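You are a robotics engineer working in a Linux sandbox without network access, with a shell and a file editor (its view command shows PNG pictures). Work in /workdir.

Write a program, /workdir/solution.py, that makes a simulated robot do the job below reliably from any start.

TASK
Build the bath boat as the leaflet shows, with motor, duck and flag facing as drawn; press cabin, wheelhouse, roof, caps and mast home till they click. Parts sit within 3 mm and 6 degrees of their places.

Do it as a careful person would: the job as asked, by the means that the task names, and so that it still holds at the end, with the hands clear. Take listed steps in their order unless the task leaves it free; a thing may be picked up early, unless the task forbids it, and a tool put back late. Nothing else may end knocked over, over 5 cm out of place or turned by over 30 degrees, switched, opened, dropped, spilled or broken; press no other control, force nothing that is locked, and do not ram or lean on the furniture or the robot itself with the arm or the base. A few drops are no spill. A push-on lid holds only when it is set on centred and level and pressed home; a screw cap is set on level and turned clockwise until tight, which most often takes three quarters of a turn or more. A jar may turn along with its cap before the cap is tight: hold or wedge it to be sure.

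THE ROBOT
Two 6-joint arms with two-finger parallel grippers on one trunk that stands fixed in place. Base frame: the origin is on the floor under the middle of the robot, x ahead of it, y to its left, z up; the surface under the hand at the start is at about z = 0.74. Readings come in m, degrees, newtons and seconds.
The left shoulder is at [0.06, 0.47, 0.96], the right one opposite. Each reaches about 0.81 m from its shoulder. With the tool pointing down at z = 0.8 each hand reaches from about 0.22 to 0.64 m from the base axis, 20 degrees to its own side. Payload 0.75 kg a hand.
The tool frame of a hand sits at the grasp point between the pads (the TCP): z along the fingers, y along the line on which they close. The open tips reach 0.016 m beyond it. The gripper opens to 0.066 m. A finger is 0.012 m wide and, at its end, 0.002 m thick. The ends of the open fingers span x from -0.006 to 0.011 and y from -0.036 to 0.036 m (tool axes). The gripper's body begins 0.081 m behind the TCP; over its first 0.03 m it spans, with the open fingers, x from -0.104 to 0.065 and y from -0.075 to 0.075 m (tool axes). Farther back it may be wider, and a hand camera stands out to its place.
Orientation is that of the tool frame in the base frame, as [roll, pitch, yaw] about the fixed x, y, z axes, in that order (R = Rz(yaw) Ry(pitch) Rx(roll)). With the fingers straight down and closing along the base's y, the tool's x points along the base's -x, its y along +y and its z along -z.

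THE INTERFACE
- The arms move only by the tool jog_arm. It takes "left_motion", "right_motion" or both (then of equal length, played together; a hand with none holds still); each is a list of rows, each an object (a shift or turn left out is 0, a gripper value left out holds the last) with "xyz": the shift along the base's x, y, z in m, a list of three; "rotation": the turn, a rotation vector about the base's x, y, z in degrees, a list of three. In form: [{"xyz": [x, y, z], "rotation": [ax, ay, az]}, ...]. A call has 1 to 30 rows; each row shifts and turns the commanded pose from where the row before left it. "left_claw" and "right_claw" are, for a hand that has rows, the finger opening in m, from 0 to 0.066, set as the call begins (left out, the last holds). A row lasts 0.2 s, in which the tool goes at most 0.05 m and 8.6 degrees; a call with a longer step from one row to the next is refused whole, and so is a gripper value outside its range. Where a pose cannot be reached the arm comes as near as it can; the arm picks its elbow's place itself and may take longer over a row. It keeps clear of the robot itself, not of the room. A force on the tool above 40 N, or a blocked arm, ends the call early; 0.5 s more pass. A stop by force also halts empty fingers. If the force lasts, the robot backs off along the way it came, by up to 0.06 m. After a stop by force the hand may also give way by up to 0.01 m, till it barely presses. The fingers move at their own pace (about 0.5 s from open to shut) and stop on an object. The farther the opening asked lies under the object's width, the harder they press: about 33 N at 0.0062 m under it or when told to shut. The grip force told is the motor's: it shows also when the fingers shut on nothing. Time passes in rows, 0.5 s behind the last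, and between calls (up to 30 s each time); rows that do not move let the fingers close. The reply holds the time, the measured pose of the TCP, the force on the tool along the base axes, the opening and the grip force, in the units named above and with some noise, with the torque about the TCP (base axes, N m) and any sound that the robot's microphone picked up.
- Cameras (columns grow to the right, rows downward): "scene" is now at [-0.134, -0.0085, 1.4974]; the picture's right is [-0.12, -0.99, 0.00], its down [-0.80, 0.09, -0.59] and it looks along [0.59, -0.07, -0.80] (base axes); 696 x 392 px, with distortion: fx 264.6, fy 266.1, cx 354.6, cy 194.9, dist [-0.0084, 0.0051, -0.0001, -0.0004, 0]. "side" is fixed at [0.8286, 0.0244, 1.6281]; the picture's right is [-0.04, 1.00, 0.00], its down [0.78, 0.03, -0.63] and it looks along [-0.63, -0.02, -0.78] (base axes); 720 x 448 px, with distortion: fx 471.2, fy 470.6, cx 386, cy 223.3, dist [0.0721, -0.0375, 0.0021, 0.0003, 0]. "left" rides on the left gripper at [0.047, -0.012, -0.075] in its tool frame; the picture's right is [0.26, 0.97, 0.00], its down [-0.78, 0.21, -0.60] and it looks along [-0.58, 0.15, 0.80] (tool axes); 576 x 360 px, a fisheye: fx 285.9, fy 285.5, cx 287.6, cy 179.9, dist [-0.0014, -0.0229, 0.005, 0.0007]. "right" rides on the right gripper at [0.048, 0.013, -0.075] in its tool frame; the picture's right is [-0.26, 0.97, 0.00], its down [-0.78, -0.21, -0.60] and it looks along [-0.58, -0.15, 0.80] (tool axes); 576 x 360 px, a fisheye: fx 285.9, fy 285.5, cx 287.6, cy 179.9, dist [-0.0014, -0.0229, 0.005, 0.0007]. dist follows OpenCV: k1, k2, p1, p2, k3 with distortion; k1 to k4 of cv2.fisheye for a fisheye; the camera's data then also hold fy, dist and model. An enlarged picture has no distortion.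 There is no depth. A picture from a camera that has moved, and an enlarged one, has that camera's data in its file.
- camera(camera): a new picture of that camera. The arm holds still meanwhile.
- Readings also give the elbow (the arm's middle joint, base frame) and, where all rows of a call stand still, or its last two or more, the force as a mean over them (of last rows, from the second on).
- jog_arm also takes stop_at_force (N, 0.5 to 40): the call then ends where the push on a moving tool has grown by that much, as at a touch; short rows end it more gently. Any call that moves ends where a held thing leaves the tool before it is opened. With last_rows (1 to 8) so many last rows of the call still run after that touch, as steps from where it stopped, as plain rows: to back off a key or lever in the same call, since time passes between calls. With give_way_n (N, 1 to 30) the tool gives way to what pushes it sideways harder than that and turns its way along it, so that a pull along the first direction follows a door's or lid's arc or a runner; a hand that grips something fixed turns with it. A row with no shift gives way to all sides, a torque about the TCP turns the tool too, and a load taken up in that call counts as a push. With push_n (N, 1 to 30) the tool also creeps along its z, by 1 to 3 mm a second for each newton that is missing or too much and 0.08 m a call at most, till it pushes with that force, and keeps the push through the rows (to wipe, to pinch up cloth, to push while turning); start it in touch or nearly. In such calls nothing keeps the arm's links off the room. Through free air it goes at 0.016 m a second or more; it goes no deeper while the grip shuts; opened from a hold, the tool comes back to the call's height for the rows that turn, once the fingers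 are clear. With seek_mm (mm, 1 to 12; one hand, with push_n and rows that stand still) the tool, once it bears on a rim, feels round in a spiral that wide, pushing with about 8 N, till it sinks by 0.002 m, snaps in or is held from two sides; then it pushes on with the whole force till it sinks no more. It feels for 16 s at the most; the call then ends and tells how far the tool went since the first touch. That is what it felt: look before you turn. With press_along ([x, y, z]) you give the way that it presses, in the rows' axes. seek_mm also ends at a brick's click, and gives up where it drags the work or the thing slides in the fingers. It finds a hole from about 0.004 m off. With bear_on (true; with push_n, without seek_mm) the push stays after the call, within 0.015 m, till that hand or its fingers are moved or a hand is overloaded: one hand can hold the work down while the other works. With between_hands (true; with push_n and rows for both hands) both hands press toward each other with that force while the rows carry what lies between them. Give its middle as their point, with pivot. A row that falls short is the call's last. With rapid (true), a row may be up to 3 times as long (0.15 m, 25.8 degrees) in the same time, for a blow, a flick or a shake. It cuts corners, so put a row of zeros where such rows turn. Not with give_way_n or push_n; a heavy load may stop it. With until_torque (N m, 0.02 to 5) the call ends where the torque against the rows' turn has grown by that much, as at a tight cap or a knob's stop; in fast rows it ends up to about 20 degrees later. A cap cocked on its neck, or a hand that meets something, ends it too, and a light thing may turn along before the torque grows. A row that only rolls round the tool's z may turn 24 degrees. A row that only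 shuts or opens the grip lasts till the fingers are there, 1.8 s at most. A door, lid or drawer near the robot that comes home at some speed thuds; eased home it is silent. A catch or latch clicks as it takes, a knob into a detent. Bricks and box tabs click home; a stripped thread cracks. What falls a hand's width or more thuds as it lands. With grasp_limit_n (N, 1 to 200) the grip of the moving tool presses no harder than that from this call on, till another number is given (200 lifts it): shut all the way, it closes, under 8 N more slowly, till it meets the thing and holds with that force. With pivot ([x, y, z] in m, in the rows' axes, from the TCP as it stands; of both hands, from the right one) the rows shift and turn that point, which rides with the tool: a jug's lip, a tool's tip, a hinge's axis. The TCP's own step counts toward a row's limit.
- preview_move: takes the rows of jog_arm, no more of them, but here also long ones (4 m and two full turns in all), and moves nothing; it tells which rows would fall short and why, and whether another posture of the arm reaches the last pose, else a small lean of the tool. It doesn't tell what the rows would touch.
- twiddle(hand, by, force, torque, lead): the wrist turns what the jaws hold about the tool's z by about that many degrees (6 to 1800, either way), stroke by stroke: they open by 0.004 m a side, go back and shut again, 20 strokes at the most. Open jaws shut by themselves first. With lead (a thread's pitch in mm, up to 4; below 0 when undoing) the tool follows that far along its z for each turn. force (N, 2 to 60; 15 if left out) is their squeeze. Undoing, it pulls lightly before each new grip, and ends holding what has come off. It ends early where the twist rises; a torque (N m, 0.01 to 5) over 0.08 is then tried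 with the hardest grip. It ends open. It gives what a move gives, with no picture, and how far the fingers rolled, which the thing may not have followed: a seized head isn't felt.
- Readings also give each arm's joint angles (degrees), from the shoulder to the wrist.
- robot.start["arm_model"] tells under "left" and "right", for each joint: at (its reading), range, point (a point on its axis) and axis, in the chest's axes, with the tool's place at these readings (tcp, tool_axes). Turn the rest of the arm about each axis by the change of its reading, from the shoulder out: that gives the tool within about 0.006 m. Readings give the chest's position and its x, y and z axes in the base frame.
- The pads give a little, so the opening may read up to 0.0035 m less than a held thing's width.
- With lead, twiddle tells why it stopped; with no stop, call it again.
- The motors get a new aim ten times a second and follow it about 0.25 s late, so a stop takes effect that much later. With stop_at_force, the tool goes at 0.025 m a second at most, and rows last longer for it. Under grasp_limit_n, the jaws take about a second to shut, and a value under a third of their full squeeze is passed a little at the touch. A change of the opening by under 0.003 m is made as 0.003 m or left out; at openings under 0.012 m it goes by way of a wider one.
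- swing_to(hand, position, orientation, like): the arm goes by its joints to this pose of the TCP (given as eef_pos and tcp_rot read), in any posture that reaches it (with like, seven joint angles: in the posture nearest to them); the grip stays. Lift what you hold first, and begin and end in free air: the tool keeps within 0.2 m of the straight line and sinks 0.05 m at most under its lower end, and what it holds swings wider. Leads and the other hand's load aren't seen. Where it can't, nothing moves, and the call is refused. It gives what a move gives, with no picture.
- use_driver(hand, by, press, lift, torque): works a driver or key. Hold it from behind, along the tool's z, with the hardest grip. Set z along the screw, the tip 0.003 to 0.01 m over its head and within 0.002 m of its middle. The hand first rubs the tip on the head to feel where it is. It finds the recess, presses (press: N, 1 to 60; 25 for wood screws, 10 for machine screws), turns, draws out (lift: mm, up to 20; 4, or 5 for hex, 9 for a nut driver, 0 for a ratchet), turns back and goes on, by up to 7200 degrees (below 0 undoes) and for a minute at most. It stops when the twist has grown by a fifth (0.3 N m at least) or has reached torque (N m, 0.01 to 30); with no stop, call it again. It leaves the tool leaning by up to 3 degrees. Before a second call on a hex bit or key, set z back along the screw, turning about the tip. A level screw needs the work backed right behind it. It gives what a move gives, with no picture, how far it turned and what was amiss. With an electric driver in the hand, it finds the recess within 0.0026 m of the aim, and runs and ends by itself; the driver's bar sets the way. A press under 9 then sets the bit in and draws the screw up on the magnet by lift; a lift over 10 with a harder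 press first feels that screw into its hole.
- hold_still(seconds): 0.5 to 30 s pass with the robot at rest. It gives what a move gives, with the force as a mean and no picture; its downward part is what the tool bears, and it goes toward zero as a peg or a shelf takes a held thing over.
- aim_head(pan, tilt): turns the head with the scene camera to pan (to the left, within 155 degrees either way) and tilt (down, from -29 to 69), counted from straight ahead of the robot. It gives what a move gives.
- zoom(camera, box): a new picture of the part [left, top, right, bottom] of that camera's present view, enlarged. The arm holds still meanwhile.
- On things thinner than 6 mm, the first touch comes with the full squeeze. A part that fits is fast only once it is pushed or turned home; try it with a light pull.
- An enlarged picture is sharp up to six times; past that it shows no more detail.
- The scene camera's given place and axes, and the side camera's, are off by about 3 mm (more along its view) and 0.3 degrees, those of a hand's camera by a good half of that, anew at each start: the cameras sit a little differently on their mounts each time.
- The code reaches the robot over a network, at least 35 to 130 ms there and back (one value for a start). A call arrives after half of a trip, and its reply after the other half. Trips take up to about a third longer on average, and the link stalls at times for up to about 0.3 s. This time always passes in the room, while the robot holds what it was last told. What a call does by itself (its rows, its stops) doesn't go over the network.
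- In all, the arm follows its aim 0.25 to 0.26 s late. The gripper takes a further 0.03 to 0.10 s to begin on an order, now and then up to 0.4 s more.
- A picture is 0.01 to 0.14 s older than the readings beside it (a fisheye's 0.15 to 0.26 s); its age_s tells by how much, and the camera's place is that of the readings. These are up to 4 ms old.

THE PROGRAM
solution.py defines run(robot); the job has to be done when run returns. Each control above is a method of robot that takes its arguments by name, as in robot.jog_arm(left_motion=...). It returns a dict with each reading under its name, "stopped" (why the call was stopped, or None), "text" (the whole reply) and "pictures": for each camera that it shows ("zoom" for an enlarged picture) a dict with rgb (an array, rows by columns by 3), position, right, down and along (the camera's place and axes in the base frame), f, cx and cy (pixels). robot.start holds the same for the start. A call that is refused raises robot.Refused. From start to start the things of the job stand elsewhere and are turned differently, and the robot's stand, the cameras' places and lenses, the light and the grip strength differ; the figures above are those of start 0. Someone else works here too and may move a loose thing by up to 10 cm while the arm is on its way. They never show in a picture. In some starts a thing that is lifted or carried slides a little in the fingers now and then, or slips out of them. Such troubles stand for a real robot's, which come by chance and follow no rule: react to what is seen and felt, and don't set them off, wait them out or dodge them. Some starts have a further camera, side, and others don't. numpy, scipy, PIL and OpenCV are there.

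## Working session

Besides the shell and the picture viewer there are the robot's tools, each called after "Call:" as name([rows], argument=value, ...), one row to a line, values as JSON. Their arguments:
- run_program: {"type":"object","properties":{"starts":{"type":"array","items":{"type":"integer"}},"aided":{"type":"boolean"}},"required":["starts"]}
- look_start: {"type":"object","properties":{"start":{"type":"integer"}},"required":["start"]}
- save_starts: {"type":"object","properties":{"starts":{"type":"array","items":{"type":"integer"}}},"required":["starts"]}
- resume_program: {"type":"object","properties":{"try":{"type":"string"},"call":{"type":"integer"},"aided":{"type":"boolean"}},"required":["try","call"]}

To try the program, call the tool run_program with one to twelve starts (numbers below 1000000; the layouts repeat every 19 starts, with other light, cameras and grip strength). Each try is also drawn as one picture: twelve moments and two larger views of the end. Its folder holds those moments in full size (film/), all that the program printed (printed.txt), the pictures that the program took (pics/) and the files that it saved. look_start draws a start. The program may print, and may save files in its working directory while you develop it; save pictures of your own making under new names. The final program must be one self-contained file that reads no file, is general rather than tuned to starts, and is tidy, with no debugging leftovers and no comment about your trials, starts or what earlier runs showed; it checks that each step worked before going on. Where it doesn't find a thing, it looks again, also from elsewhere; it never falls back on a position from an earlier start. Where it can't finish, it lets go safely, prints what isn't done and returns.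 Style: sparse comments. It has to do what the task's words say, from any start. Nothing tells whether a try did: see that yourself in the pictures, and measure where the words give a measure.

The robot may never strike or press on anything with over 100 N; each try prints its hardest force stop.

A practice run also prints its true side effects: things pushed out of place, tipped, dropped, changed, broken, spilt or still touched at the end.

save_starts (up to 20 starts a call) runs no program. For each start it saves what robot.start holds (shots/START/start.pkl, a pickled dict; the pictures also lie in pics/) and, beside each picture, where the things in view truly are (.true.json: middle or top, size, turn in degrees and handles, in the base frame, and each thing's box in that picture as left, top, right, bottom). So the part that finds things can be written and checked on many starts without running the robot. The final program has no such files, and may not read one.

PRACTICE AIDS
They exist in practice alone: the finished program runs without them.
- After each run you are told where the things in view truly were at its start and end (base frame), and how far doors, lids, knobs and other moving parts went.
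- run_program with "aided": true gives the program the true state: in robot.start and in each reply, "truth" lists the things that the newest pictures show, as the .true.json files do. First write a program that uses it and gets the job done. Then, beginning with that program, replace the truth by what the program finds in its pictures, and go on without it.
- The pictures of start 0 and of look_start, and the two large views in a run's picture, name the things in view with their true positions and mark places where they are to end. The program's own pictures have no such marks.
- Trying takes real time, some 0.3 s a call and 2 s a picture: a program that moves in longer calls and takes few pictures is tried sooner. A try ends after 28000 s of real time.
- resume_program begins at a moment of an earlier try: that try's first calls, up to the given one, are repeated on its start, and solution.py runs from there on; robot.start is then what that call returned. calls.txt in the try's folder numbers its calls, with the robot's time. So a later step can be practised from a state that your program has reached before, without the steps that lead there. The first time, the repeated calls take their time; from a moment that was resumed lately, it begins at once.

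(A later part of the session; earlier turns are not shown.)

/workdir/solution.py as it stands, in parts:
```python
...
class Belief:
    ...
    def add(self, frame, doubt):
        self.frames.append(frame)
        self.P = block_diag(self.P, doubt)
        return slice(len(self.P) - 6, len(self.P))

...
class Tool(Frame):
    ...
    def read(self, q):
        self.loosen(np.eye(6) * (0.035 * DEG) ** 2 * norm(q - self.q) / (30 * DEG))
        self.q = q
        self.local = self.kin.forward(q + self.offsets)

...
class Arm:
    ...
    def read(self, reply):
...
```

```bash
cd /workdir && cp -r src src_v9 && cat src/*.py > solution.py && cp solution.py sol_036.py && python3 - <<'E'
import ast,re,collections
s=open('solution.py').read()
t=ast.parse(s)
print(len(s.splitlines()), max(map(len,s.splitlines())))
names=collections.Counter(re.findall(r'[A-Za-z_]\w*',s))
defs=set()
for n in ast.walk(t):
    if isinstance(n,(ast.FunctionDef,ast.ClassDef)): defs.add(n.name)
    if isinstance(n,ast.Name) and isinstance(n.ctx,ast.Store): defs.add(n.id)
    if isinstance(n,ast.Attribute) and isinstance(n.ctx,ast.Store): defs.add(n.attr)
    if isinstance(n,(ast.Import,ast.ImportFrom)):
        for a in n.names: defs.add(a.asname or a.name)
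print([d for d in defs if names[d]<2])
print([l for l in s.splitlines() if '#' in l and '-----' not in l])
E
head -30 solution.py; cat chk.py
```

```text
2642 130
[]
['# Red, green, blue in plain light; log gloss; spread of brightness; share in deep shade.', "# A finger's sections: z, then from and to along the tool's x, and outward from its pad."]
import contextlib
import copy
import functools
import itertools
import math
import re

import cv2
import numpy as np
from scipy.linalg import block_diag
from scipy.ndimage import gaussian_filter
from scipy.spatial import ConvexHull, Delaunay
from scipy.spatial.transform import Rotation

MM = 0.001
DEG = math.pi / 180
EX, EY, EZ = np.eye(3)


def unit(v):
    v = np.asarray(v, float)
    return v / np.maximum(np.linalg.norm(v, axis=-1, keepdims=True), 1e-12)


def rot(v):
    return cv2.Rodrigues(np.asarray(v, float).reshape(3, 1).copy())[0]


def rotvec(R):
    return Rotation.from_matrix(R).as_rotvec()
import numpy as np, sys
# name: (along, across, z) in the hull's frame, from the hull's middle; required heading fold
ORDER='hull ballast motor wheel deck duck funnel funnel ring cabin house roof cap cap mast'.split()
WANT=dict(ballast=([18.3],769,0),motor=([-30],770,360),wheel=([-112.4],774,180),deck=([-7.9],807,360),duck=([27.3],823.5,360),
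 funnel=([-47.9,-17.9],822,0),ring=([90.5],775,0),cabin=([-7.9],809.6,360),house=([26.1],825,90),roof=([26.1],848,90),cap=([-47.9,-17.9],847,0),mast=([80.6],816,360))
for line in open(sys.argv[1]):
    s,*v=line.split(); v=np.array(v,float).reshape(15,4); h=v[0]; a=np.radians(h[3]); R=np.array([[np.cos(a),np.sin(a)],[-np.sin(a),np.cos(a)]])
    rows=[]
    for n,p in list(zip(ORDER,v))[1:]:
        xs,z,fold=WANT[n]; q=R@(p[:2]-h[:2]); d=min(np.linalg.norm([q[0]-x,q[1],p[2]-z]) for x in xs)
        t=abs((p[3]-h[3]+fold/2)%fold-fold/2) if fold else 0
        rows.append((n,d,t,abs(p[2]-z)))
    w=max(rows,key=lambda r:r[1]); u=max(rows,key=lambda r:r[2])
    print(s,f'worst place {w[0]} {w[1]:.1f} mm | worst turn {u[0]} {u[2]:.0f} deg | worst height {max(r[3] for r in rows):.1f} mm')
```

Call:
run_program(starts=[79,80,81,82,83,84,85,86,87,88,89,90])

```text
start 79: the program ran to its end; ended at 1482 s after 907 calls; force stops 0; side effects: none; picture: runs/036_start79/film.png
truly, at the start (base frame, m): toy boat hull middle [0.471, 0.05, 0.763], turned -104.0 degrees; ballast weight middle [0.394, 0.329, 0.763], turned -93.0 degrees; clockwork motor middle [0.461, 0.479, 0.756], turned -90.0 degrees; paddle wheel middle [0.478, 0.307, 0.775], turned -129.0 degrees; upper deck middle [0.285, 0.37, 0.759], turned -90.0 degrees; duck captain middle [0.398, 0.267, 0.761], turned -80.0 degrees; boat funnel middle [0.397, -0.345, 0.766], turned -21.0 degrees; boat funnel middle [0.409, -0.151, 0.758], turned 2.0 degrees; toy life ring middle [0.365, -0.395, 0.753], turned -68.0 degrees; boat cabin middle [0.376, 0.443, 0.776], turned -89.0 degrees; wheelhouse middle [0.32, 0.195, 0.764], turned -90.0 degrees; wheelhouse roof middle [0.481, -0.214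, 0.755], turned 126.0 degrees; funnel cap middle [0.321, -0.206, 0.754], turned -12.0 degrees; funnel cap middle [0.436, -0.417, 0.754], turned -89.0 degrees; flag mast middle [0.511, -0.33, 0.76], turned 103.0 degrees; boat parts board middle [0.38, 0.325, 0.747], turned -90.0 degrees
truly, at the end (base frame, m): toy boat hull middle [0.289, -0.006, 0.763], turned -89.0 degrees; ballast weight middle [0.289, -0.025, 0.769], turned 56.0 degrees; clockwork motor middle [0.289, 0.024, 0.77], turned -89.0 degrees; paddle wheel middle [0.288, 0.106, 0.774], turned 91.0 degrees; upper deck middle [0.29, 0.002, 0.807], turned -89.0 degrees; duck captain middle [0.29, -0.033, 0.824], turned -90.0 degrees; boat funnel middle [0.289, 0.012, 0.822], turned 76.0 degrees; boat funnel middle [0.288, 0.041, 0.822], turned -152.0 degrees; toy life ring middle [0.29, -0.096, 0.775], turned 30.0 degrees; boat cabin middle [0.289, 0.002, 0.81], turned -89.0 degrees; wheelhouse middle [0.29, -0.032, 0.825], turned 91.0 degrees; wheelhouse roof middle [0.29, -0.032, 0.848], turned 91.0 degrees; funnel cap middle [0.289, 0.042, 0.847], turned -157.0 degrees; funnel cap middle [0.289, 0.012, 0.847], turned -68.0 degrees; flag mast middle [0.29, -0.086, 0.816], turned -89.0 degrees; boat parts board middle [0.38, 0.325, 0.747], turned -90.0 degrees

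start 80: the program ran to its end; ended at 1356 s after 802 calls; force stops 0; side effects: none; picture: runs/036_start80/film.png
truly, at the start (base frame, m): toy boat hull middle [0.423, -0.094, 0.763], turned -150.0 degrees; ballast weight middle [0.427, 0.162, 0.763], turned -115.0 degrees; clockwork motor middle [0.498, 0.199, 0.764], turned 126.0 degrees; paddle wheel middle [0.338, 0.185, 0.775], turned 180.0 degrees; upper deck middle [0.268, 0.293, 0.759], turned -87.0 degrees; duck captain middle [0.473, 0.154, 0.761], turned 3.0 degrees; boat funnel middle [0.323, -0.233, 0.751], turned -179.0 degrees; boat funnel middle [0.384, -0.275, 0.766], turned -170.0 degrees; toy life ring middle [0.369, -0.426, 0.753], turned 175.0 degrees; boat cabin middle [0.358, 0.297, 0.787], turned -87.0 degrees; wheelhouse middle [0.454, 0.268, 0.765], turned -18.0 degrees; wheelhouse roof middle [0.312, -0.501, 0.755], turned 32.0 degrees; funnel cap middle [0.5, -0.299, 0.754], turned -89.0 degrees; funnel cap middle [0.375, -0.488, 0.754], turned -50.0 degrees; flag mast middle [0.433, -0.256, 0.748], turned 53.0 degrees; boat trim board middle [0.38, -0.385, 0.752], turned -90.0 degrees
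truly, at the end (base frame, m): toy boat hull middle [0.286, -0.032, 0.763], turned -92.0 degrees; ballast weight middle [0.285, -0.049, 0.769], turned -58.0 degrees; clockwork motor middle [0.287, -0.002, 0.77], turned -91.0 degrees; paddle wheel middle [0.288, 0.08, 0.774], turned 88.0 degrees; upper deck middle [0.286, -0.025, 0.807], turned -92.0 degrees; duck captain middle [0.285, -0.06, 0.823], turned -92.0 degrees; boat funnel middle [0.286, -0.015, 0.822], turned -14.0 degrees; boat funnel middle [0.287, 0.015, 0.822], turned -23.0 degrees; toy life ring middle [0.283, -0.122, 0.775], turned -106.0 degrees; boat cabin middle [0.286, -0.024, 0.809], turned -92.0 degrees; wheelhouse middle [0.285, -0.059, 0.825], turned 89.0 degrees; wheelhouse roof middle [0.285, -0.059, 0.848], turned 87.0 degrees; funnel cap middle [0.287, 0.016, 0.847], turned -101.0 degrees; funnel cap middle [0.286, -0.014, 0.847], turned -1.0 degrees; flag mast middle [0.283, -0.112, 0.816], turned -91.0 degrees; boat trim board middle [0.38, -0.385, 0.752], turned -90.0 degrees

start 81: the program ran to its end; ended at 1580 s after 915 calls; force stops 0; side effects: none; picture: runs/036_start81/film.png
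truly, at the start (base frame, m): toy boat hull middle [0.452, 0.015, 0.763], turned -126.0 degrees; ballast weight middle [0.55, 0.243, 0.763], turned 125.0 degrees; clockwork motor middle [0.515, 0.163, 0.752], turned 169.0 degrees; paddle wheel middle [0.498, 0.392, 0.775], turned -87.0 degrees; upper deck middle [0.329, 0.358, 0.759], turned -87.0 degrees; duck captain middle [0.607, 0.184, 0.749], turned -69.0 degrees; boat funnel middle [0.407, -0.23, 0.766], turned -81.0 degrees; boat funnel middle [0.339, -0.392, 0.766], turned 166.0 degrees; toy life ring middle [0.405, -0.397, 0.753], turned -124.0 degrees; boat cabin middle [0.419, 0.362, 0.787], turned -87.0 degrees; wheelhouse middle [0.352, 0.259, 0.765], turned -21.0 degrees; wheelhouse roof middle [0.347, -0.332, 0.755], turned 116.0 degrees; funnel cap middle [0.524, -0.302, 0.754], turned -164.0 degrees; funnel cap middle [0.466, -0.397, 0.754], turned 42.0 degrees; flag mast middle [0.556, -0.426, 0.748], turned -67.0 degrees; boat parts board middle [0.426, 0.317, 0.747], turned -87.0 degrees
truly, at the end (base frame, m): toy boat hull middle [0.331, -0.01, 0.763], turned -90.0 degrees; ballast weight middle [0.331, -0.029, 0.769], turned 164.0 degrees; clockwork motor middle [0.331, 0.02, 0.77], turned -90.0 degrees; paddle wheel middle [0.332, 0.101, 0.774], turned -90.0 degrees; upper deck middle [0.331, -0.003, 0.807], turned -90.0 degrees; duck captain middle [0.332, -0.038, 0.824], turned -88.0 degrees; boat funnel middle [0.33, 0.037, 0.822], turned -89.0 degrees; boat funnel middle [0.331, 0.007, 0.822], turned -120.0 degrees; toy life ring middle [0.331, -0.1, 0.775], turned -59.0 degrees; boat cabin middle [0.331, -0.003, 0.81], turned -90.0 degrees; wheelhouse middle [0.332, -0.037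, 0.825], turned -180.0 degrees; wheelhouse roof middle [0.332, -0.037, 0.848], turned -180.0 degrees; funnel cap middle [0.331, 0.037, 0.847], turned 76.0 degrees; funnel cap middle [0.331, 0.007, 0.847], turned 170.0 degrees; flag mast middle [0.331, -0.091, 0.816], turned -89.0 degrees; boat parts board middle [0.426, 0.317, 0.747], turned -87.0 degrees

start 82: the program ran to its end; ended at 1584 s after 908 calls; force stops 0; side effects: none; picture: runs/036_start82/film.png
truly, at the start (base frame, m): toy boat hull middle [0.406, 0.029, 0.763], turned 105.0 degrees; ballast weight middle [0.462, 0.299, 0.763], turned -173.0 degrees; clockwork motor middle [0.525, 0.245, 0.756], turned 2.0 degrees; paddle wheel middle [0.452, 0.406, 0.775], turned -97.0 degrees; upper deck middle [0.281, 0.4, 0.759], turned -97.0 degrees; duck captain middle [0.354, 0.299, 0.761], turned -156.0 degrees; boat funnel middle [0.377, -0.35, 0.766], turned 126.0 degrees; boat funnel middle [0.296, -0.181, 0.766], turned -175.0 degrees; toy life ring middle [0.432, -0.355, 0.753], turned 101.0 degrees; boat cabin middle [0.37, 0.389, 0.787], turned -97.0 degrees; wheelhouse middle [0.296, 0.277, 0.765], turned -138.0 degrees; wheelhouse roof middle [0.388, -0.179, 0.755], turned 154.0 degrees; funnel cap middle [0.362, -0.408, 0.754], turned -63.0 degrees; funnel cap middle [0.292, -0.374, 0.754], turned -90.0 degrees; flag mast middle [0.49, -0.399, 0.754], turned -100.0 degrees; boat parts board middle [0.37, 0.344, 0.747], turned -97.0 degrees
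truly, at the end (base frame, m): toy boat hull middle [0.283, -0.006, 0.763], turned -87.0 degrees; ballast weight middle [0.284, -0.023, 0.769], turned 146.0 degrees; clockwork motor middle [0.282, 0.024, 0.77], turned -87.0 degrees; paddle wheel middle [0.281, 0.106, 0.774], turned 93.0 degrees; upper deck middle [0.283, 0.002, 0.807], turned -87.0 degrees; duck captain middle [0.285, -0.032, 0.824], turned -84.0 degrees; boat funnel middle [0.283, 0.012, 0.822], turned -177.0 degrees; boat funnel middle [0.281, 0.042, 0.822], turned 153.0 degrees; toy life ring middle [0.288, -0.095, 0.775], turned -161.0 degrees; boat cabin middle [0.283, 0.002, 0.81], turned -87.0 degrees; wheelhouse middle [0.285, -0.031, 0.825], turned 3.0 degrees; wheelhouse roof middle [0.285, -0.031, 0.848], turned -177.0 degrees; funnel cap middle [0.282, 0.012, 0.847], turned -13.0 degrees; funnel cap middle [0.281, 0.042, 0.847], turned -159.0 degrees; flag mast middle [0.287, -0.086, 0.816], turned -87.0 degrees; boat parts board middle [0.37, 0.344, 0.747], turned -97.0 degrees

start 83: the program ran to its end; ended at 1516 s after 879 calls; force stops 0; side effects: none; picture: runs/036_start83/film.png
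truly, at the start (base frame, m): toy boat hull middle [0.373, 0.024, 0.763], turned -85.0 degrees; ballast weight middle [0.413, 0.235, 0.763], turned 163.0 degrees; clockwork motor middle [0.259, 0.169, 0.752], turned 165.0 degrees; paddle wheel middle [0.417, 0.379, 0.775], turned 19.0 degrees; upper deck middle [0.217, 0.372, 0.759], turned -94.0 degrees; duck captain middle [0.27, 0.243, 0.761], turned -67.0 degrees; boat funnel middle [0.366, -0.202, 0.766], turned 39.0 degrees; boat funnel middle [0.432, -0.234, 0.766], turned -59.0 degrees; toy life ring middle [0.271, -0.18, 0.753], turned 178.0 degrees; boat cabin middle [0.307, 0.366, 0.787], turned -94.0 degrees; wheelhouse middle [0.321, 0.221, 0.765], turned -106.0 degrees; wheelhouse roof middle [0.335, -0.331, 0.755], turned -122.0 degrees; funnel cap middle [0.423, -0.358, 0.754], turned 18.0 degrees; funnel cap middle [0.411, -0.304, 0.754], turned 172.0 degrees; flag mast middle [0.29, -0.401, 0.746], turned -80.0 degrees; boat parts board middle [0.309, 0.321, 0.747], turned -94.0 degrees
truly, at the end (base frame, m): toy boat hull middle [0.334, -0.007, 0.763], turned -42.0 degrees; ballast weight middle [0.348, -0.02, 0.769], turned -154.0 degrees; clockwork motor middle [0.313, 0.013, 0.77], turned -42.0 degrees; paddle wheel middle [0.251, 0.069, 0.774], turned -42.0 degrees; upper deck middle [0.328, -0.002, 0.807], turned -42.0 degrees; duck captain middle [0.354, -0.026, 0.824], turned -45.0 degrees; boat funnel middle [0.298, 0.025, 0.822], turned -48.0 degrees; boat funnel middle [0.321, 0.004, 0.822], turned 42.0 degrees; toy life ring middle [0.401, -0.067, 0.775], turned -57.0 degrees; boat cabin middle [0.328, -0.002, 0.81], turned -42.0 degrees; wheelhouse middle [0.353, -0.025,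 0.825], turned 138.0 degrees; wheelhouse roof middle [0.353, -0.025, 0.848], turned -42.0 degrees; funnel cap middle [0.321, 0.005, 0.847], turned -171.0 degrees; funnel cap middle [0.299, 0.025, 0.847], turned 72.0 degrees; flag mast middle [0.394, -0.061, 0.816], turned -42.0 degrees; boat parts board middle [0.309, 0.321, 0.747], turned -94.0 degrees

start 84: the program ran to its end; ended at 1292 s after 780 calls; force stops 0; side effects: none; picture: runs/036_start84/film.png
truly, at the start (base frame, m): toy boat hull middle [0.415, 0.067, 0.763], turned 110.0 degrees; ballast weight middle [0.408, 0.255, 0.763], turned 33.0 degrees; clockwork motor middle [0.36, 0.215, 0.752], turned 0.0 degrees; paddle wheel middle [0.441, 0.503, 0.771], turned 0.0 degrees; upper deck middle [0.277, 0.415, 0.759], turned -91.0 degrees; duck captain middle [0.495, 0.357, 0.761], turned -56.0 degrees; boat funnel middle [0.397, -0.138, 0.766], turned 114.0 degrees; boat funnel middle [0.443, -0.168, 0.766], turned 158.0 degrees; toy life ring middle [0.51, -0.297, 0.753], turned 71.0 degrees; boat cabin middle [0.408, 0.363, 0.776], turned 104.0 degrees; wheelhouse middle [0.316, 0.311, 0.765], turned -120.0 degrees; wheelhouse roof middle [0.336, -0.104, 0.752], turned -97.0 degrees; funnel cap middle [0.399, -0.369, 0.753], turned 141.0 degrees; funnel cap middle [0.297, -0.305, 0.754], turned -179.0 degrees; flag mast middle [0.322, -0.171, 0.754], turned -80.0 degrees; boat parts board middle [0.371, 0.369, 0.747], turned -91.0 degrees
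truly, at the end (base frame, m): toy boat hull middle [0.283, 0.015, 0.763], turned -90.0 degrees; ballast weight middle [0.283, -0.004, 0.769], turned 31.0 degrees; clockwork motor middle [0.283, 0.044, 0.77], turned -90.0 degrees; paddle wheel middle [0.282, 0.126, 0.774], turned -90.0 degrees; upper deck middle [0.283, 0.022, 0.807], turned -89.0 degrees; duck captain middle [0.284, -0.013, 0.824], turned -89.0 degrees; boat funnel middle [0.282, 0.063, 0.822], turned 66.0 degrees; boat funnel middle [0.283, 0.032, 0.822], turned 175.0 degrees; toy life ring middle [0.284, -0.076, 0.775], turned -164.0 degrees; boat cabin middle [0.283, 0.022, 0.81], turned -90.0 degrees; wheelhouse middle [0.283, -0.012, 0.825], turned 90.0 degrees; wheelhouse roof middle [0.283, -0.012, 0.848], turned 1.0 degrees; funnel cap middle [0.282, 0.032, 0.847], turned -14.0 degrees; funnel cap middle [0.282, 0.062, 0.847], turned -32.0 degrees; flag mast middle [0.283, -0.066, 0.816], turned -90.0 degrees; boat parts board middle [0.371, 0.369, 0.747], turned -91.0 degrees

start 85: the program ran to its end; ended at 1574 s after 970 calls; force stops 0; side effects: none; picture: runs/036_start85/film.png
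truly, at the start (base frame, m): toy boat hull middle [0.415, -0.034, 0.763], turned -9.0 degrees; ballast weight middle [0.37, 0.127, 0.763], turned 122.0 degrees; clockwork motor middle [0.524, 0.216, 0.752], turned 81.0 degrees; paddle wheel middle [0.465, 0.289, 0.775], turned -98.0 degrees; upper deck middle [0.266, 0.256, 0.759], turned -86.0 degrees; duck captain middle [0.255, 0.363, 0.749], turned 155.0 degrees; boat funnel middle [0.345, -0.166, 0.758], turned -5.0 degrees; boat funnel middle [0.457, -0.536, 0.751], turned 1.0 degrees; toy life ring middle [0.416, -0.306, 0.753], turned -171.0 degrees; boat cabin middle [0.356, 0.262, 0.787], turned -86.0 degrees; wheelhouse middle [0.319, 0.098, 0.765], turned -149.0 degrees; wheelhouse roof middle [0.386, -0.473, 0.755], turned -52.0 degrees; funnel cap middle [0.47, -0.262, 0.754], turned -40.0 degrees; funnel cap middle [0.334, -0.383, 0.754], turned -7.0 degrees; flag mast middle [0.462, -0.439, 0.754], turned 92.0 degrees; boat parts board middle [0.364, 0.217, 0.747], turned -86.0 degrees
truly, at the end (base frame, m): toy boat hull middle [0.314, -0.05, 0.763], turned -119.0 degrees; ballast weight middle [0.305, -0.066, 0.769], turned -146.0 degrees; clockwork motor middle [0.328, -0.024, 0.77], turned -119.0 degrees; paddle wheel middle [0.368, 0.047, 0.774], turned -119.0 degrees; upper deck middle [0.317, -0.044, 0.807], turned -119.0 degrees; duck captain middle [0.3, -0.074, 0.824], turned -119.0 degrees; boat funnel middle [0.336, -0.009, 0.822], turned 112.0 degrees; boat funnel middle [0.321, -0.035, 0.822], turned 102.0 degrees; toy life ring middle [0.27, -0.129, 0.775], turned -73.0 degrees; boat cabin middle [0.317, -0.044, 0.81], turned -119.0 degrees; wheelhouse middle [0.3, -0.073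, 0.825], turned 60.0 degrees; wheelhouse roof middle [0.3, -0.073, 0.848], turned 151.0 degrees; funnel cap middle [0.337, -0.009, 0.847], turned -11.0 degrees; funnel cap middle [0.322, -0.035, 0.847], turned 9.0 degrees; flag mast middle [0.274, -0.121, 0.816], turned -118.0 degrees; boat trim board middle [0.38, -0.385, 0.752], turned -90.0 degrees

start 86: the program ran to its end; ended at 1386 s after 825 calls; force stops 0; side effects: none; picture: runs/036_start86/film.png
truly, at the start (base frame, m): toy boat hull middle [0.464, 0.044, 0.763], turned 115.0 degrees; ballast weight middle [0.471, 0.48, 0.751], turned 4.0 degrees; clockwork motor middle [0.527, 0.336, 0.764], turned -66.0 degrees; paddle wheel middle [0.51, 0.248, 0.775], turned 101.0 degrees; upper deck middle [0.316, 0.364, 0.759], turned -88.0 degrees; duck captain middle [0.447, 0.237, 0.761], turned 141.0 degrees; boat funnel middle [0.347, -0.325, 0.766], turned -1.0 degrees; boat funnel middle [0.515, -0.432, 0.751], turned -179.0 degrees; toy life ring middle [0.444, -0.152, 0.751], turned -177.0 degrees; boat cabin middle [0.389, 0.442, 0.776], turned -105.0 degrees; wheelhouse middle [0.362, 0.239, 0.765], turned 93.0 degrees; wheelhouse roof middle [0.43, -0.408, 0.755], turned 43.0 degrees; funnel cap middle [0.384, -0.232, 0.754], turned 117.0 degrees; funnel cap middle [0.526, -0.279, 0.754], turned -128.0 degrees; flag mast middle [0.404, -0.335, 0.754], turned 17.0 degrees; boat trim board middle [0.429, -0.283, 0.752], turned -88.0 degrees
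truly, at the end (base frame, m): toy boat hull middle [0.326, -0.007, 0.763], turned -89.0 degrees; ballast weight middle [0.326, -0.025, 0.769], turned 36.0 degrees; clockwork motor middle [0.326, 0.023, 0.77], turned -89.0 degrees; paddle wheel middle [0.325, 0.105, 0.774], turned 91.0 degrees; upper deck middle [0.326, 0.001, 0.807], turned -90.0 degrees; duck captain middle [0.327, -0.034, 0.824], turned -89.0 degrees; boat funnel middle [0.326, 0.041, 0.822], turned -39.0 degrees; boat funnel middle [0.326, 0.011, 0.822], turned -26.0 degrees; toy life ring middle [0.328, -0.097, 0.775], turned -134.0 degrees; boat cabin middle [0.326, 0.001, 0.81], turned -89.0 degrees; wheelhouse middle [0.326, -0.033, 0.825], turned -90.0 degrees; wheelhouse roof middle [0.326, -0.033, 0.848], turned -180.0 degrees; funnel cap middle [0.326, 0.041, 0.847], turned 98.0 degrees; funnel cap middle [0.326, 0.011, 0.847], turned -93.0 degrees; flag mast middle [0.327, -0.088, 0.816], turned -89.0 degrees; boat parts board middle [0.412, 0.323, 0.747], turned -88.0 degrees

start 87: the program ran to its end; ended at 1429 s after 852 calls; force stops 0; side effects: none; picture: runs/036_start87/film.png
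truly, at the start (base frame, m): toy boat hull middle [0.409, -0.047, 0.763], turned 171.0 degrees; ballast weight middle [0.406, 0.185, 0.763], turned -13.0 degrees; clockwork motor middle [0.457, 0.12, 0.764], turned 43.0 degrees; paddle wheel middle [0.507, 0.4, 0.766], turned -145.0 degrees; upper deck middle [0.285, 0.27, 0.759], turned -90.0 degrees; duck captain middle [0.454, 0.21, 0.761], turned -93.0 degrees; boat funnel middle [0.522, -0.522, 0.755], turned -104.0 degrees; boat funnel middle [0.446, -0.442, 0.766], turned 17.0 degrees; toy life ring middle [0.327, -0.515, 0.752], turned -123.0 degrees; boat cabin middle [0.375, 0.27, 0.787], turned -90.0 degrees; wheelhouse middle [0.531, 0.197, 0.762], turned 1.0 degrees; wheelhouse roof middle [0.375, -0.289, 0.755], turned -60.0 degrees; funnel cap middle [0.332, -0.415, 0.754], turned 30.0 degrees; funnel cap middle [0.296, -0.362, 0.754], turned -49.0 degrees; flag mast middle [0.43, -0.315, 0.754], turned 148.0 degrees; boat parts board middle [0.38, 0.225, 0.747], turned -90.0 degrees
truly, at the end (base frame, m): toy boat hull middle [0.277, -0.047, 0.763], turned -92.0 degrees; ballast weight middle [0.277, -0.066, 0.769], turned -136.0 degrees; clockwork motor middle [0.279, -0.018, 0.77], turned -92.0 degrees; paddle wheel middle [0.28, 0.065, 0.774], turned 88.0 degrees; upper deck middle [0.278, -0.039, 0.807], turned -92.0 degrees; duck captain middle [0.276, -0.074, 0.824], turned -91.0 degrees; boat funnel middle [0.278, -0.03, 0.822], turned -66.0 degrees; boat funnel middle [0.279, 0.0, 0.822], turned 146.0 degrees; toy life ring middle [0.275, -0.138, 0.775], turned 105.0 degrees; boat cabin middle [0.277, -0.04, 0.81], turned -92.0 degrees; wheelhouse middle [0.276, -0.073, 0.825],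 turned 88.0 degrees; wheelhouse roof middle [0.276, -0.073, 0.848], turned -92.0 degrees; funnel cap middle [0.278, -0.03, 0.847], turned 104.0 degrees; funnel cap middle [0.279, 0.0, 0.847], turned -33.0 degrees; flag mast middle [0.275, -0.128, 0.816], turned -91.0 degrees; boat trim board middle [0.38, -0.392, 0.752], turned -96.0 degrees

start 88: the program ran to its end; ended at 1216 s after 728 calls; force stops 0; side effects: none; picture: runs/036_start88/film.png
truly, at the start (base frame, m): toy boat hull middle [0.466, 0.024, 0.763], turned 101.0 degrees; ballast weight middle [0.321, 0.279, 0.763], turned -6.0 degrees; clockwork motor middle [0.462, 0.199, 0.76], turned 90.0 degrees; paddle wheel middle [0.443, 0.409, 0.775], turned -91.0 degrees; upper deck middle [0.272, 0.386, 0.759], turned -91.0 degrees; duck captain middle [0.282, 0.286, 0.761], turned -121.0 degrees; boat funnel middle [0.5, -0.295, 0.766], turned -31.0 degrees; boat funnel middle [0.413, -0.358, 0.766], turned -86.0 degrees; toy life ring middle [0.284, -0.301, 0.753], turned -92.0 degrees; boat cabin middle [0.362, 0.384, 0.787], turned -91.0 degrees; wheelhouse middle [0.305, 0.203, 0.762], turned -102.0 degrees; wheelhouse roof middle [0.362, -0.283, 0.755], turned -70.0 degrees; funnel cap middle [0.282, -0.217, 0.754], turned -72.0 degrees; funnel cap middle [0.346, -0.404, 0.754], turned 175.0 degrees; flag mast middle [0.471, -0.165, 0.751], turned -146.0 degrees; boat parts board middle [0.366, 0.339, 0.747], turned -91.0 degrees
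truly, at the end (base frame, m): toy boat hull middle [0.28, 0.0, 0.763], turned -88.0 degrees; ballast weight middle [0.281, -0.019, 0.769], turned -102.0 degrees; clockwork motor middle [0.279, 0.029, 0.77], turned -89.0 degrees; paddle wheel middle [0.277, 0.112, 0.774], turned -88.0 degrees; upper deck middle [0.28, 0.008, 0.807], turned -88.0 degrees; duck captain middle [0.281, -0.027, 0.824], turned -86.0 degrees; boat funnel middle [0.279, 0.047, 0.822], turned 30.0 degrees; boat funnel middle [0.28, 0.018, 0.822], turned -31.0 degrees; toy life ring middle [0.283, -0.091, 0.775], turned -43.0 degrees; boat cabin middle [0.28, 0.007, 0.81], turned -88.0 degrees; wheelhouse middle [0.281, -0.026, 0.825], turned 92.0 degrees; wheelhouse roof middle [0.281, -0.026, 0.848], turned -89.0 degrees; funnel cap middle [0.279, 0.047, 0.847], turned -159.0 degrees; funnel cap middle [0.279, 0.017, 0.847], turned -95.0 degrees; flag mast middle [0.282, -0.081, 0.816], turned -88.0 degrees; boat parts board middle [0.366, 0.339, 0.747], turned -91.0 degrees

start 89: the program ran to its end; ended at 1396 s after 851 calls; force stops 0; side effects: none; picture: runs/036_start89/film.png
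truly, at the start (base frame, m): toy boat hull middle [0.34, -0.08, 0.763], turned -104.0 degrees; ballast weight middle [0.347, 0.135, 0.763], turned 150.0 degrees; clockwork motor middle [0.428, 0.073, 0.752], turned -48.0 degrees; paddle wheel middle [0.394, 0.3, 0.775], turned -91.0 degrees; upper deck middle [0.224, 0.277, 0.759], turned -91.0 degrees; duck captain middle [0.435, 0.151, 0.761], turned -36.0 degrees; boat funnel middle [0.444, -0.391, 0.766], turned -75.0 degrees; boat funnel middle [0.231, -0.484, 0.766], turned 9.0 degrees; toy life ring middle [0.373, -0.413, 0.753], turned 36.0 degrees; boat cabin middle [0.314, 0.275, 0.787], turned -91.0 degrees; wheelhouse middle [0.411, 0.206, 0.765], turned 41.0 degrees; wheelhouse roof middle [0.329, -0.279, 0.755], turned 129.0 degrees; funnel cap middle [0.32, -0.346, 0.754], turned -96.0 degrees; funnel cap middle [0.32, -0.47, 0.754], turned 104.0 degrees; flag mast middle [0.43, -0.321, 0.752], turned 110.0 degrees; boat trim board middle [0.321, -0.388, 0.752], turned -93.0 degrees
truly, at the end (base frame, m): toy boat hull middle [0.285, -0.042, 0.763], turned -89.0 degrees; ballast weight middle [0.286, -0.06, 0.769], turned -65.0 degrees; clockwork motor middle [0.285, -0.012, 0.77], turned -89.0 degrees; paddle wheel middle [0.284, 0.07, 0.774], turned -89.0 degrees; upper deck middle [0.284, -0.034, 0.807], turned -91.0 degrees; duck captain middle [0.283, -0.069, 0.823], turned -90.0 degrees; boat funnel middle [0.285, 0.005, 0.822], turned -19.0 degrees; boat funnel middle [0.285, -0.025, 0.822], turned 132.0 degrees; toy life ring middle [0.286, -0.132, 0.775], turned 107.0 degrees; boat cabin middle [0.285, -0.034, 0.809], turned -89.0 degrees; wheelhouse middle [0.284, -0.068, 0.825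], turned 89.0 degrees; wheelhouse roof middle [0.284, -0.068, 0.848], turned 179.0 degrees; funnel cap middle [0.285, 0.006, 0.847], turned -93.0 degrees; funnel cap middle [0.285, -0.024, 0.847], turned 177.0 degrees; flag mast middle [0.286, -0.123, 0.816], turned -89.0 degrees; boat trim board middle [0.321, -0.388, 0.752], turned -93.0 degrees

start 90: the program ran to its end; ended at 1307 s after 780 calls; force stops 0; side effects: none; picture: runs/036_start90/film.png
truly, at the start (base frame, m): toy boat hull middle [0.407, -0.09, 0.763], turned 78.0 degrees; ballast weight middle [0.436, 0.375, 0.751], turned 2.0 degrees; clockwork motor middle [0.467, 0.266, 0.763], turned -89.0 degrees; paddle wheel middle [0.391, 0.115, 0.775], turned -2.0 degrees; upper deck middle [0.228, 0.257, 0.759], turned -89.0 degrees; duck captain middle [0.281, 0.157, 0.761], turned 89.0 degrees; boat funnel middle [0.352, -0.263, 0.766], turned 60.0 degrees; boat funnel middle [0.449, -0.497, 0.766], turned 45.0 degrees; toy life ring middle [0.328, -0.512, 0.752], turned 28.0 degrees; boat cabin middle [0.318, 0.259, 0.787], turned -89.0 degrees; wheelhouse middle [0.325, 0.093, 0.765], turned -57.0 degrees; wheelhouse roof middle [0.264, -0.322, 0.755], turned -67.0 degrees; funnel cap middle [0.377, -0.308, 0.754], turned -172.0 degrees; funnel cap middle [0.405, -0.261, 0.754], turned 6.0 degrees; flag mast middle [0.457, -0.354, 0.751], turned 164.0 degrees; boat parts board middle [0.324, 0.214, 0.747], turned -89.0 degrees
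truly, at the end (base frame, m): toy boat hull middle [0.331, -0.021, 0.763], turned -15.0 degrees; ballast weight middle [0.349, -0.027, 0.769], turned -22.0 degrees; clockwork motor middle [0.303, -0.014, 0.77], turned -15.0 degrees; paddle wheel middle [0.223, 0.008, 0.774], turned -15.0 degrees; upper deck middle [0.324, -0.02, 0.807], turned -16.0 degrees; duck captain middle [0.358, -0.03, 0.824], turned -18.0 degrees; boat funnel middle [0.286, -0.009, 0.822], turned 143.0 degrees; boat funnel middle [0.315, -0.017, 0.822], turned 133.0 degrees; toy life ring middle [0.419, -0.045, 0.775], turned -59.0 degrees; boat cabin middle [0.324, -0.02, 0.81], turned -16.0 degrees; wheelhouse middle [0.356, -0.03, 0.825], turned 164.0 degrees; wheelhouse roof middle [0.356, -0.03, 0.848], turned -106.0 degrees; funnel cap middle [0.314, -0.017, 0.847], turned -158.0 degrees; funnel cap middle [0.285, -0.009, 0.847], turned -10.0 degrees; flag mast middle [0.409, -0.043, 0.816], turned -15.0 degrees; boat trim board middle [0.33, -0.385, 0.752], turned -90.0 degrees
```

```bash
cd /workdir && cat > e036.txt <<'E'
79 289 -6 763 -89  289 -25 769 56  289 24 770 -89  288 106 774 91  290 2 807 -89  290 -33 824 -90  289 12 822 76  288 41 822 -152  290 -96 775 30  289 2 810 -89  290 -32 825 91  290 -32 848 91  289 42 847 -157  289 12 847 -68  290 -86 816 -89
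80 286 -32 763 -92  285 -49 769 -58  287 -2 770 -91  288 80 774 88  286 -25 807 -92  285 -60 823 -92  286 -15 822 -14  287 15 822 -23  283 -122 775 -106  286 -24 809 -92  285 -59 825 89  285 -59 848 87  287 16 847 -101  286 -14 847 -1  283 -112 816 -91
81 331 -10 763 -90  331 -29 769 164  331 20 770 -90  332 101 774 -90  331 -3 807 -90  332 -38 824 -88  330 37 822 -89  331 7 822 -120  331 -100 775 -59  331 -3 810 -90  332 -37 825 -180  332 -37 848 -180  331 37 847 76  331 7 847 170  331 -91 816 -89
82 283 -6 763 -87  284 -23 769 146  282 24 770 -87  281 106 774 93  283 2 807 -87  285 -32 824 -84  283 12 822 -177  281 42 822 153  288 -95 775 -161  283 2 810 -87  285 -31 825 3  285 -31 848 -177  282 12 847 -13  281 42 847 -159  287 -86 816 -87
83 334 -7 763 -42  348 -20 769 -154  313 13 770 -42  251 69 774 -42  328 -2 807 -42  354 -26 824 -45  298 25 822 -48  321 4 822 42  401 -67 775 -57  328 -2 810 -42  353 -25 825 138  353 -25 848 -42  321 5 847 -171  299 25 847 72  394 -61 816 -42
84 283 15 763 -90  283 -4 769 31  283 44 770 -90  282 126 774 -90  283 22 807 -89  284 -13 824 -89  282 63 822 66  283 32 822 175  284 -76 775 -164  283 22 810 -90  283 -12 825 90  283 -12 848 1  282 32 847 -14  282 62 847 -32  283 -66 816 -90
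85 314 -50 763 -119  305 -66 769 -146  328 -24 770 -119  368 47 774 -119  317 -44 807 -119  300 -74 824 -119  336 -9 822 112  321 -35 822 102  270 -129 775 -73  317 -44 810 -119  300 -73 825 60  300 -73 848 151  337 -9 847 -11  322 -35 847 9  274 -121 816 -118
86 326 -7 763 -89  326 -25 769 36  326 23 770 -89  325 105 774 91  326 1 807 -90  327 -34 824 -89  326 41 822 -39  326 11 822 -26  328 -97 775 -134  326 1 810 -89  326 -33 825 -90  326 -33 848 -180  326 41 847 98  326 11 847 -93  327 -88 816 -89
87 277 -47 763 -92  277 -66 769 -136  279 -18 770 -92  280 65 774 88  278 -39 807 -92  276 -74 824 -91  278 -30 822 -66  279 0 822 146  275 -138 775 105  277 -40 810 -92  276 -73 825 88  276 -73 848 -92  278 -30 847 104  279 0 847 -33  275 -128 816 -91
88 280 0 763 -88  281 -19 769 -102  279 29 770 -89  277 112 774 -88  280 8 807 -88  281 -27 824 -86  279 47 822 30  280 18 822 -31  283 -91 775 -43  280 7 810 -88  281 -26 825 92  281 -26 848 -89  279 47 847 -159  279 17 847 -95  282 -81 816 -88
89 285 -42 763 -89  286 -60 769 -65  285 -12 770 -89  284 70 774 -89  284 -34 807 -91  283 -69 823 -90  285 5 822 -19  285 -25 822 132  286 -132 775 107  285 -34 809 -89  284 -68 825 89  284 -68 848 179  285 6 847 -93  285 -24 847 177  286 -123 816 -89
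90 331 -21 763 -15  349 -27 769 -22  303 -14 770 -15  223 8 774 -15  324 -20 807 -16  358 -30 824 -18  286 -9 822 143  315 -17 822 133  419 -45 775 -59  324 -20 810 -16  356 -30 825 164  356 -30 848 -106  314 -17 847 -158  285 -9 847 -10  409 -43 816 -15
E
python3 chk.py e036.txt; cmp solution.py sol_036.py && echo same; for s in 79 80 81 82 83 84 85 86 87 88 89 90; do echo -n "$s: printed $(wc -c < runs/036_start$s/printed.txt) "; done; echo; ls runs/036_start79; head -5 runs/036_start79/calls.txt | cut -c1-300; cat runs/036_start79/printed.txt; cat snd.py
```

```text
79 worst place deck 1.1 mm | worst turn duck 1 deg | worst height 0.5 mm
80 worst place wheel 2.0 mm | worst turn motor 1 deg | worst height 0.6 mm
81 worst place wheel 1.7 mm | worst turn duck 2 deg | worst height 0.5 mm
82 worst place wheel 3.9 mm | worst turn duck 3 deg | worst height 0.5 mm
83 worst place motor 1.3 mm | worst turn duck 3 deg | worst height 0.5 mm
84 worst place wheel 1.7 mm | worst turn deck 1 deg | worst height 0.5 mm
85 worst place funnel 1.8 mm | worst turn house 1 deg | worst height 0.5 mm
86 worst place wheel 1.0 mm | worst turn deck 1 deg | worst height 0.5 mm
87 worst place motor 1.4 mm | worst turn duck 1 deg | worst height 0.5 mm
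88 worst place funnel 1.1 mm | worst turn duck 2 deg | worst height 0.5 mm
89 worst place duck 2.5 mm | worst turn deck 2 deg | worst height 0.6 mm
90 worst place house 2.3 mm | worst turn duck 3 deg | worst height 0.5 mm
same
79: printed 0 80: printed 0 81: printed 0 82: printed 0 83: printed 0 84: printed 0 85: printed 0 86: printed 0 87: printed 0 88: printed 0 89: printed 0 90: printed 0 
calls.txt
film
film.png
pics
printed.txt
solution.py
1 1.8 s jog_arm
2 5.0 s jog_arm
3 6.6 s jog_arm
4 10.4 s jog_arm
5 11.5 s aim_head
import pickle,sys,numpy as np
np.set_printoptions(precision=2,suppress=True,linewidth=200,floatmode='fixed')
S=pickle.load(open(f'runs/{sys.argv[1]}/sends.pkl','rb'))
for s in S:
    if int(sys.argv[2])<=s['call']<=int(sys.argv[3]) and len(s['orders']):
        d=np.degrees;w=s['want']
        print(s['call'],'q0',d(s['pre'][1][1:3]),'want',w and d(w[0][1:3]),'order',d(s['orders'][-1][1:3]),'got',d(s['q'][1:3]),'sag',d(s['pre'][2]),'T'*bool(w and w[1]),s['force'].round())
```

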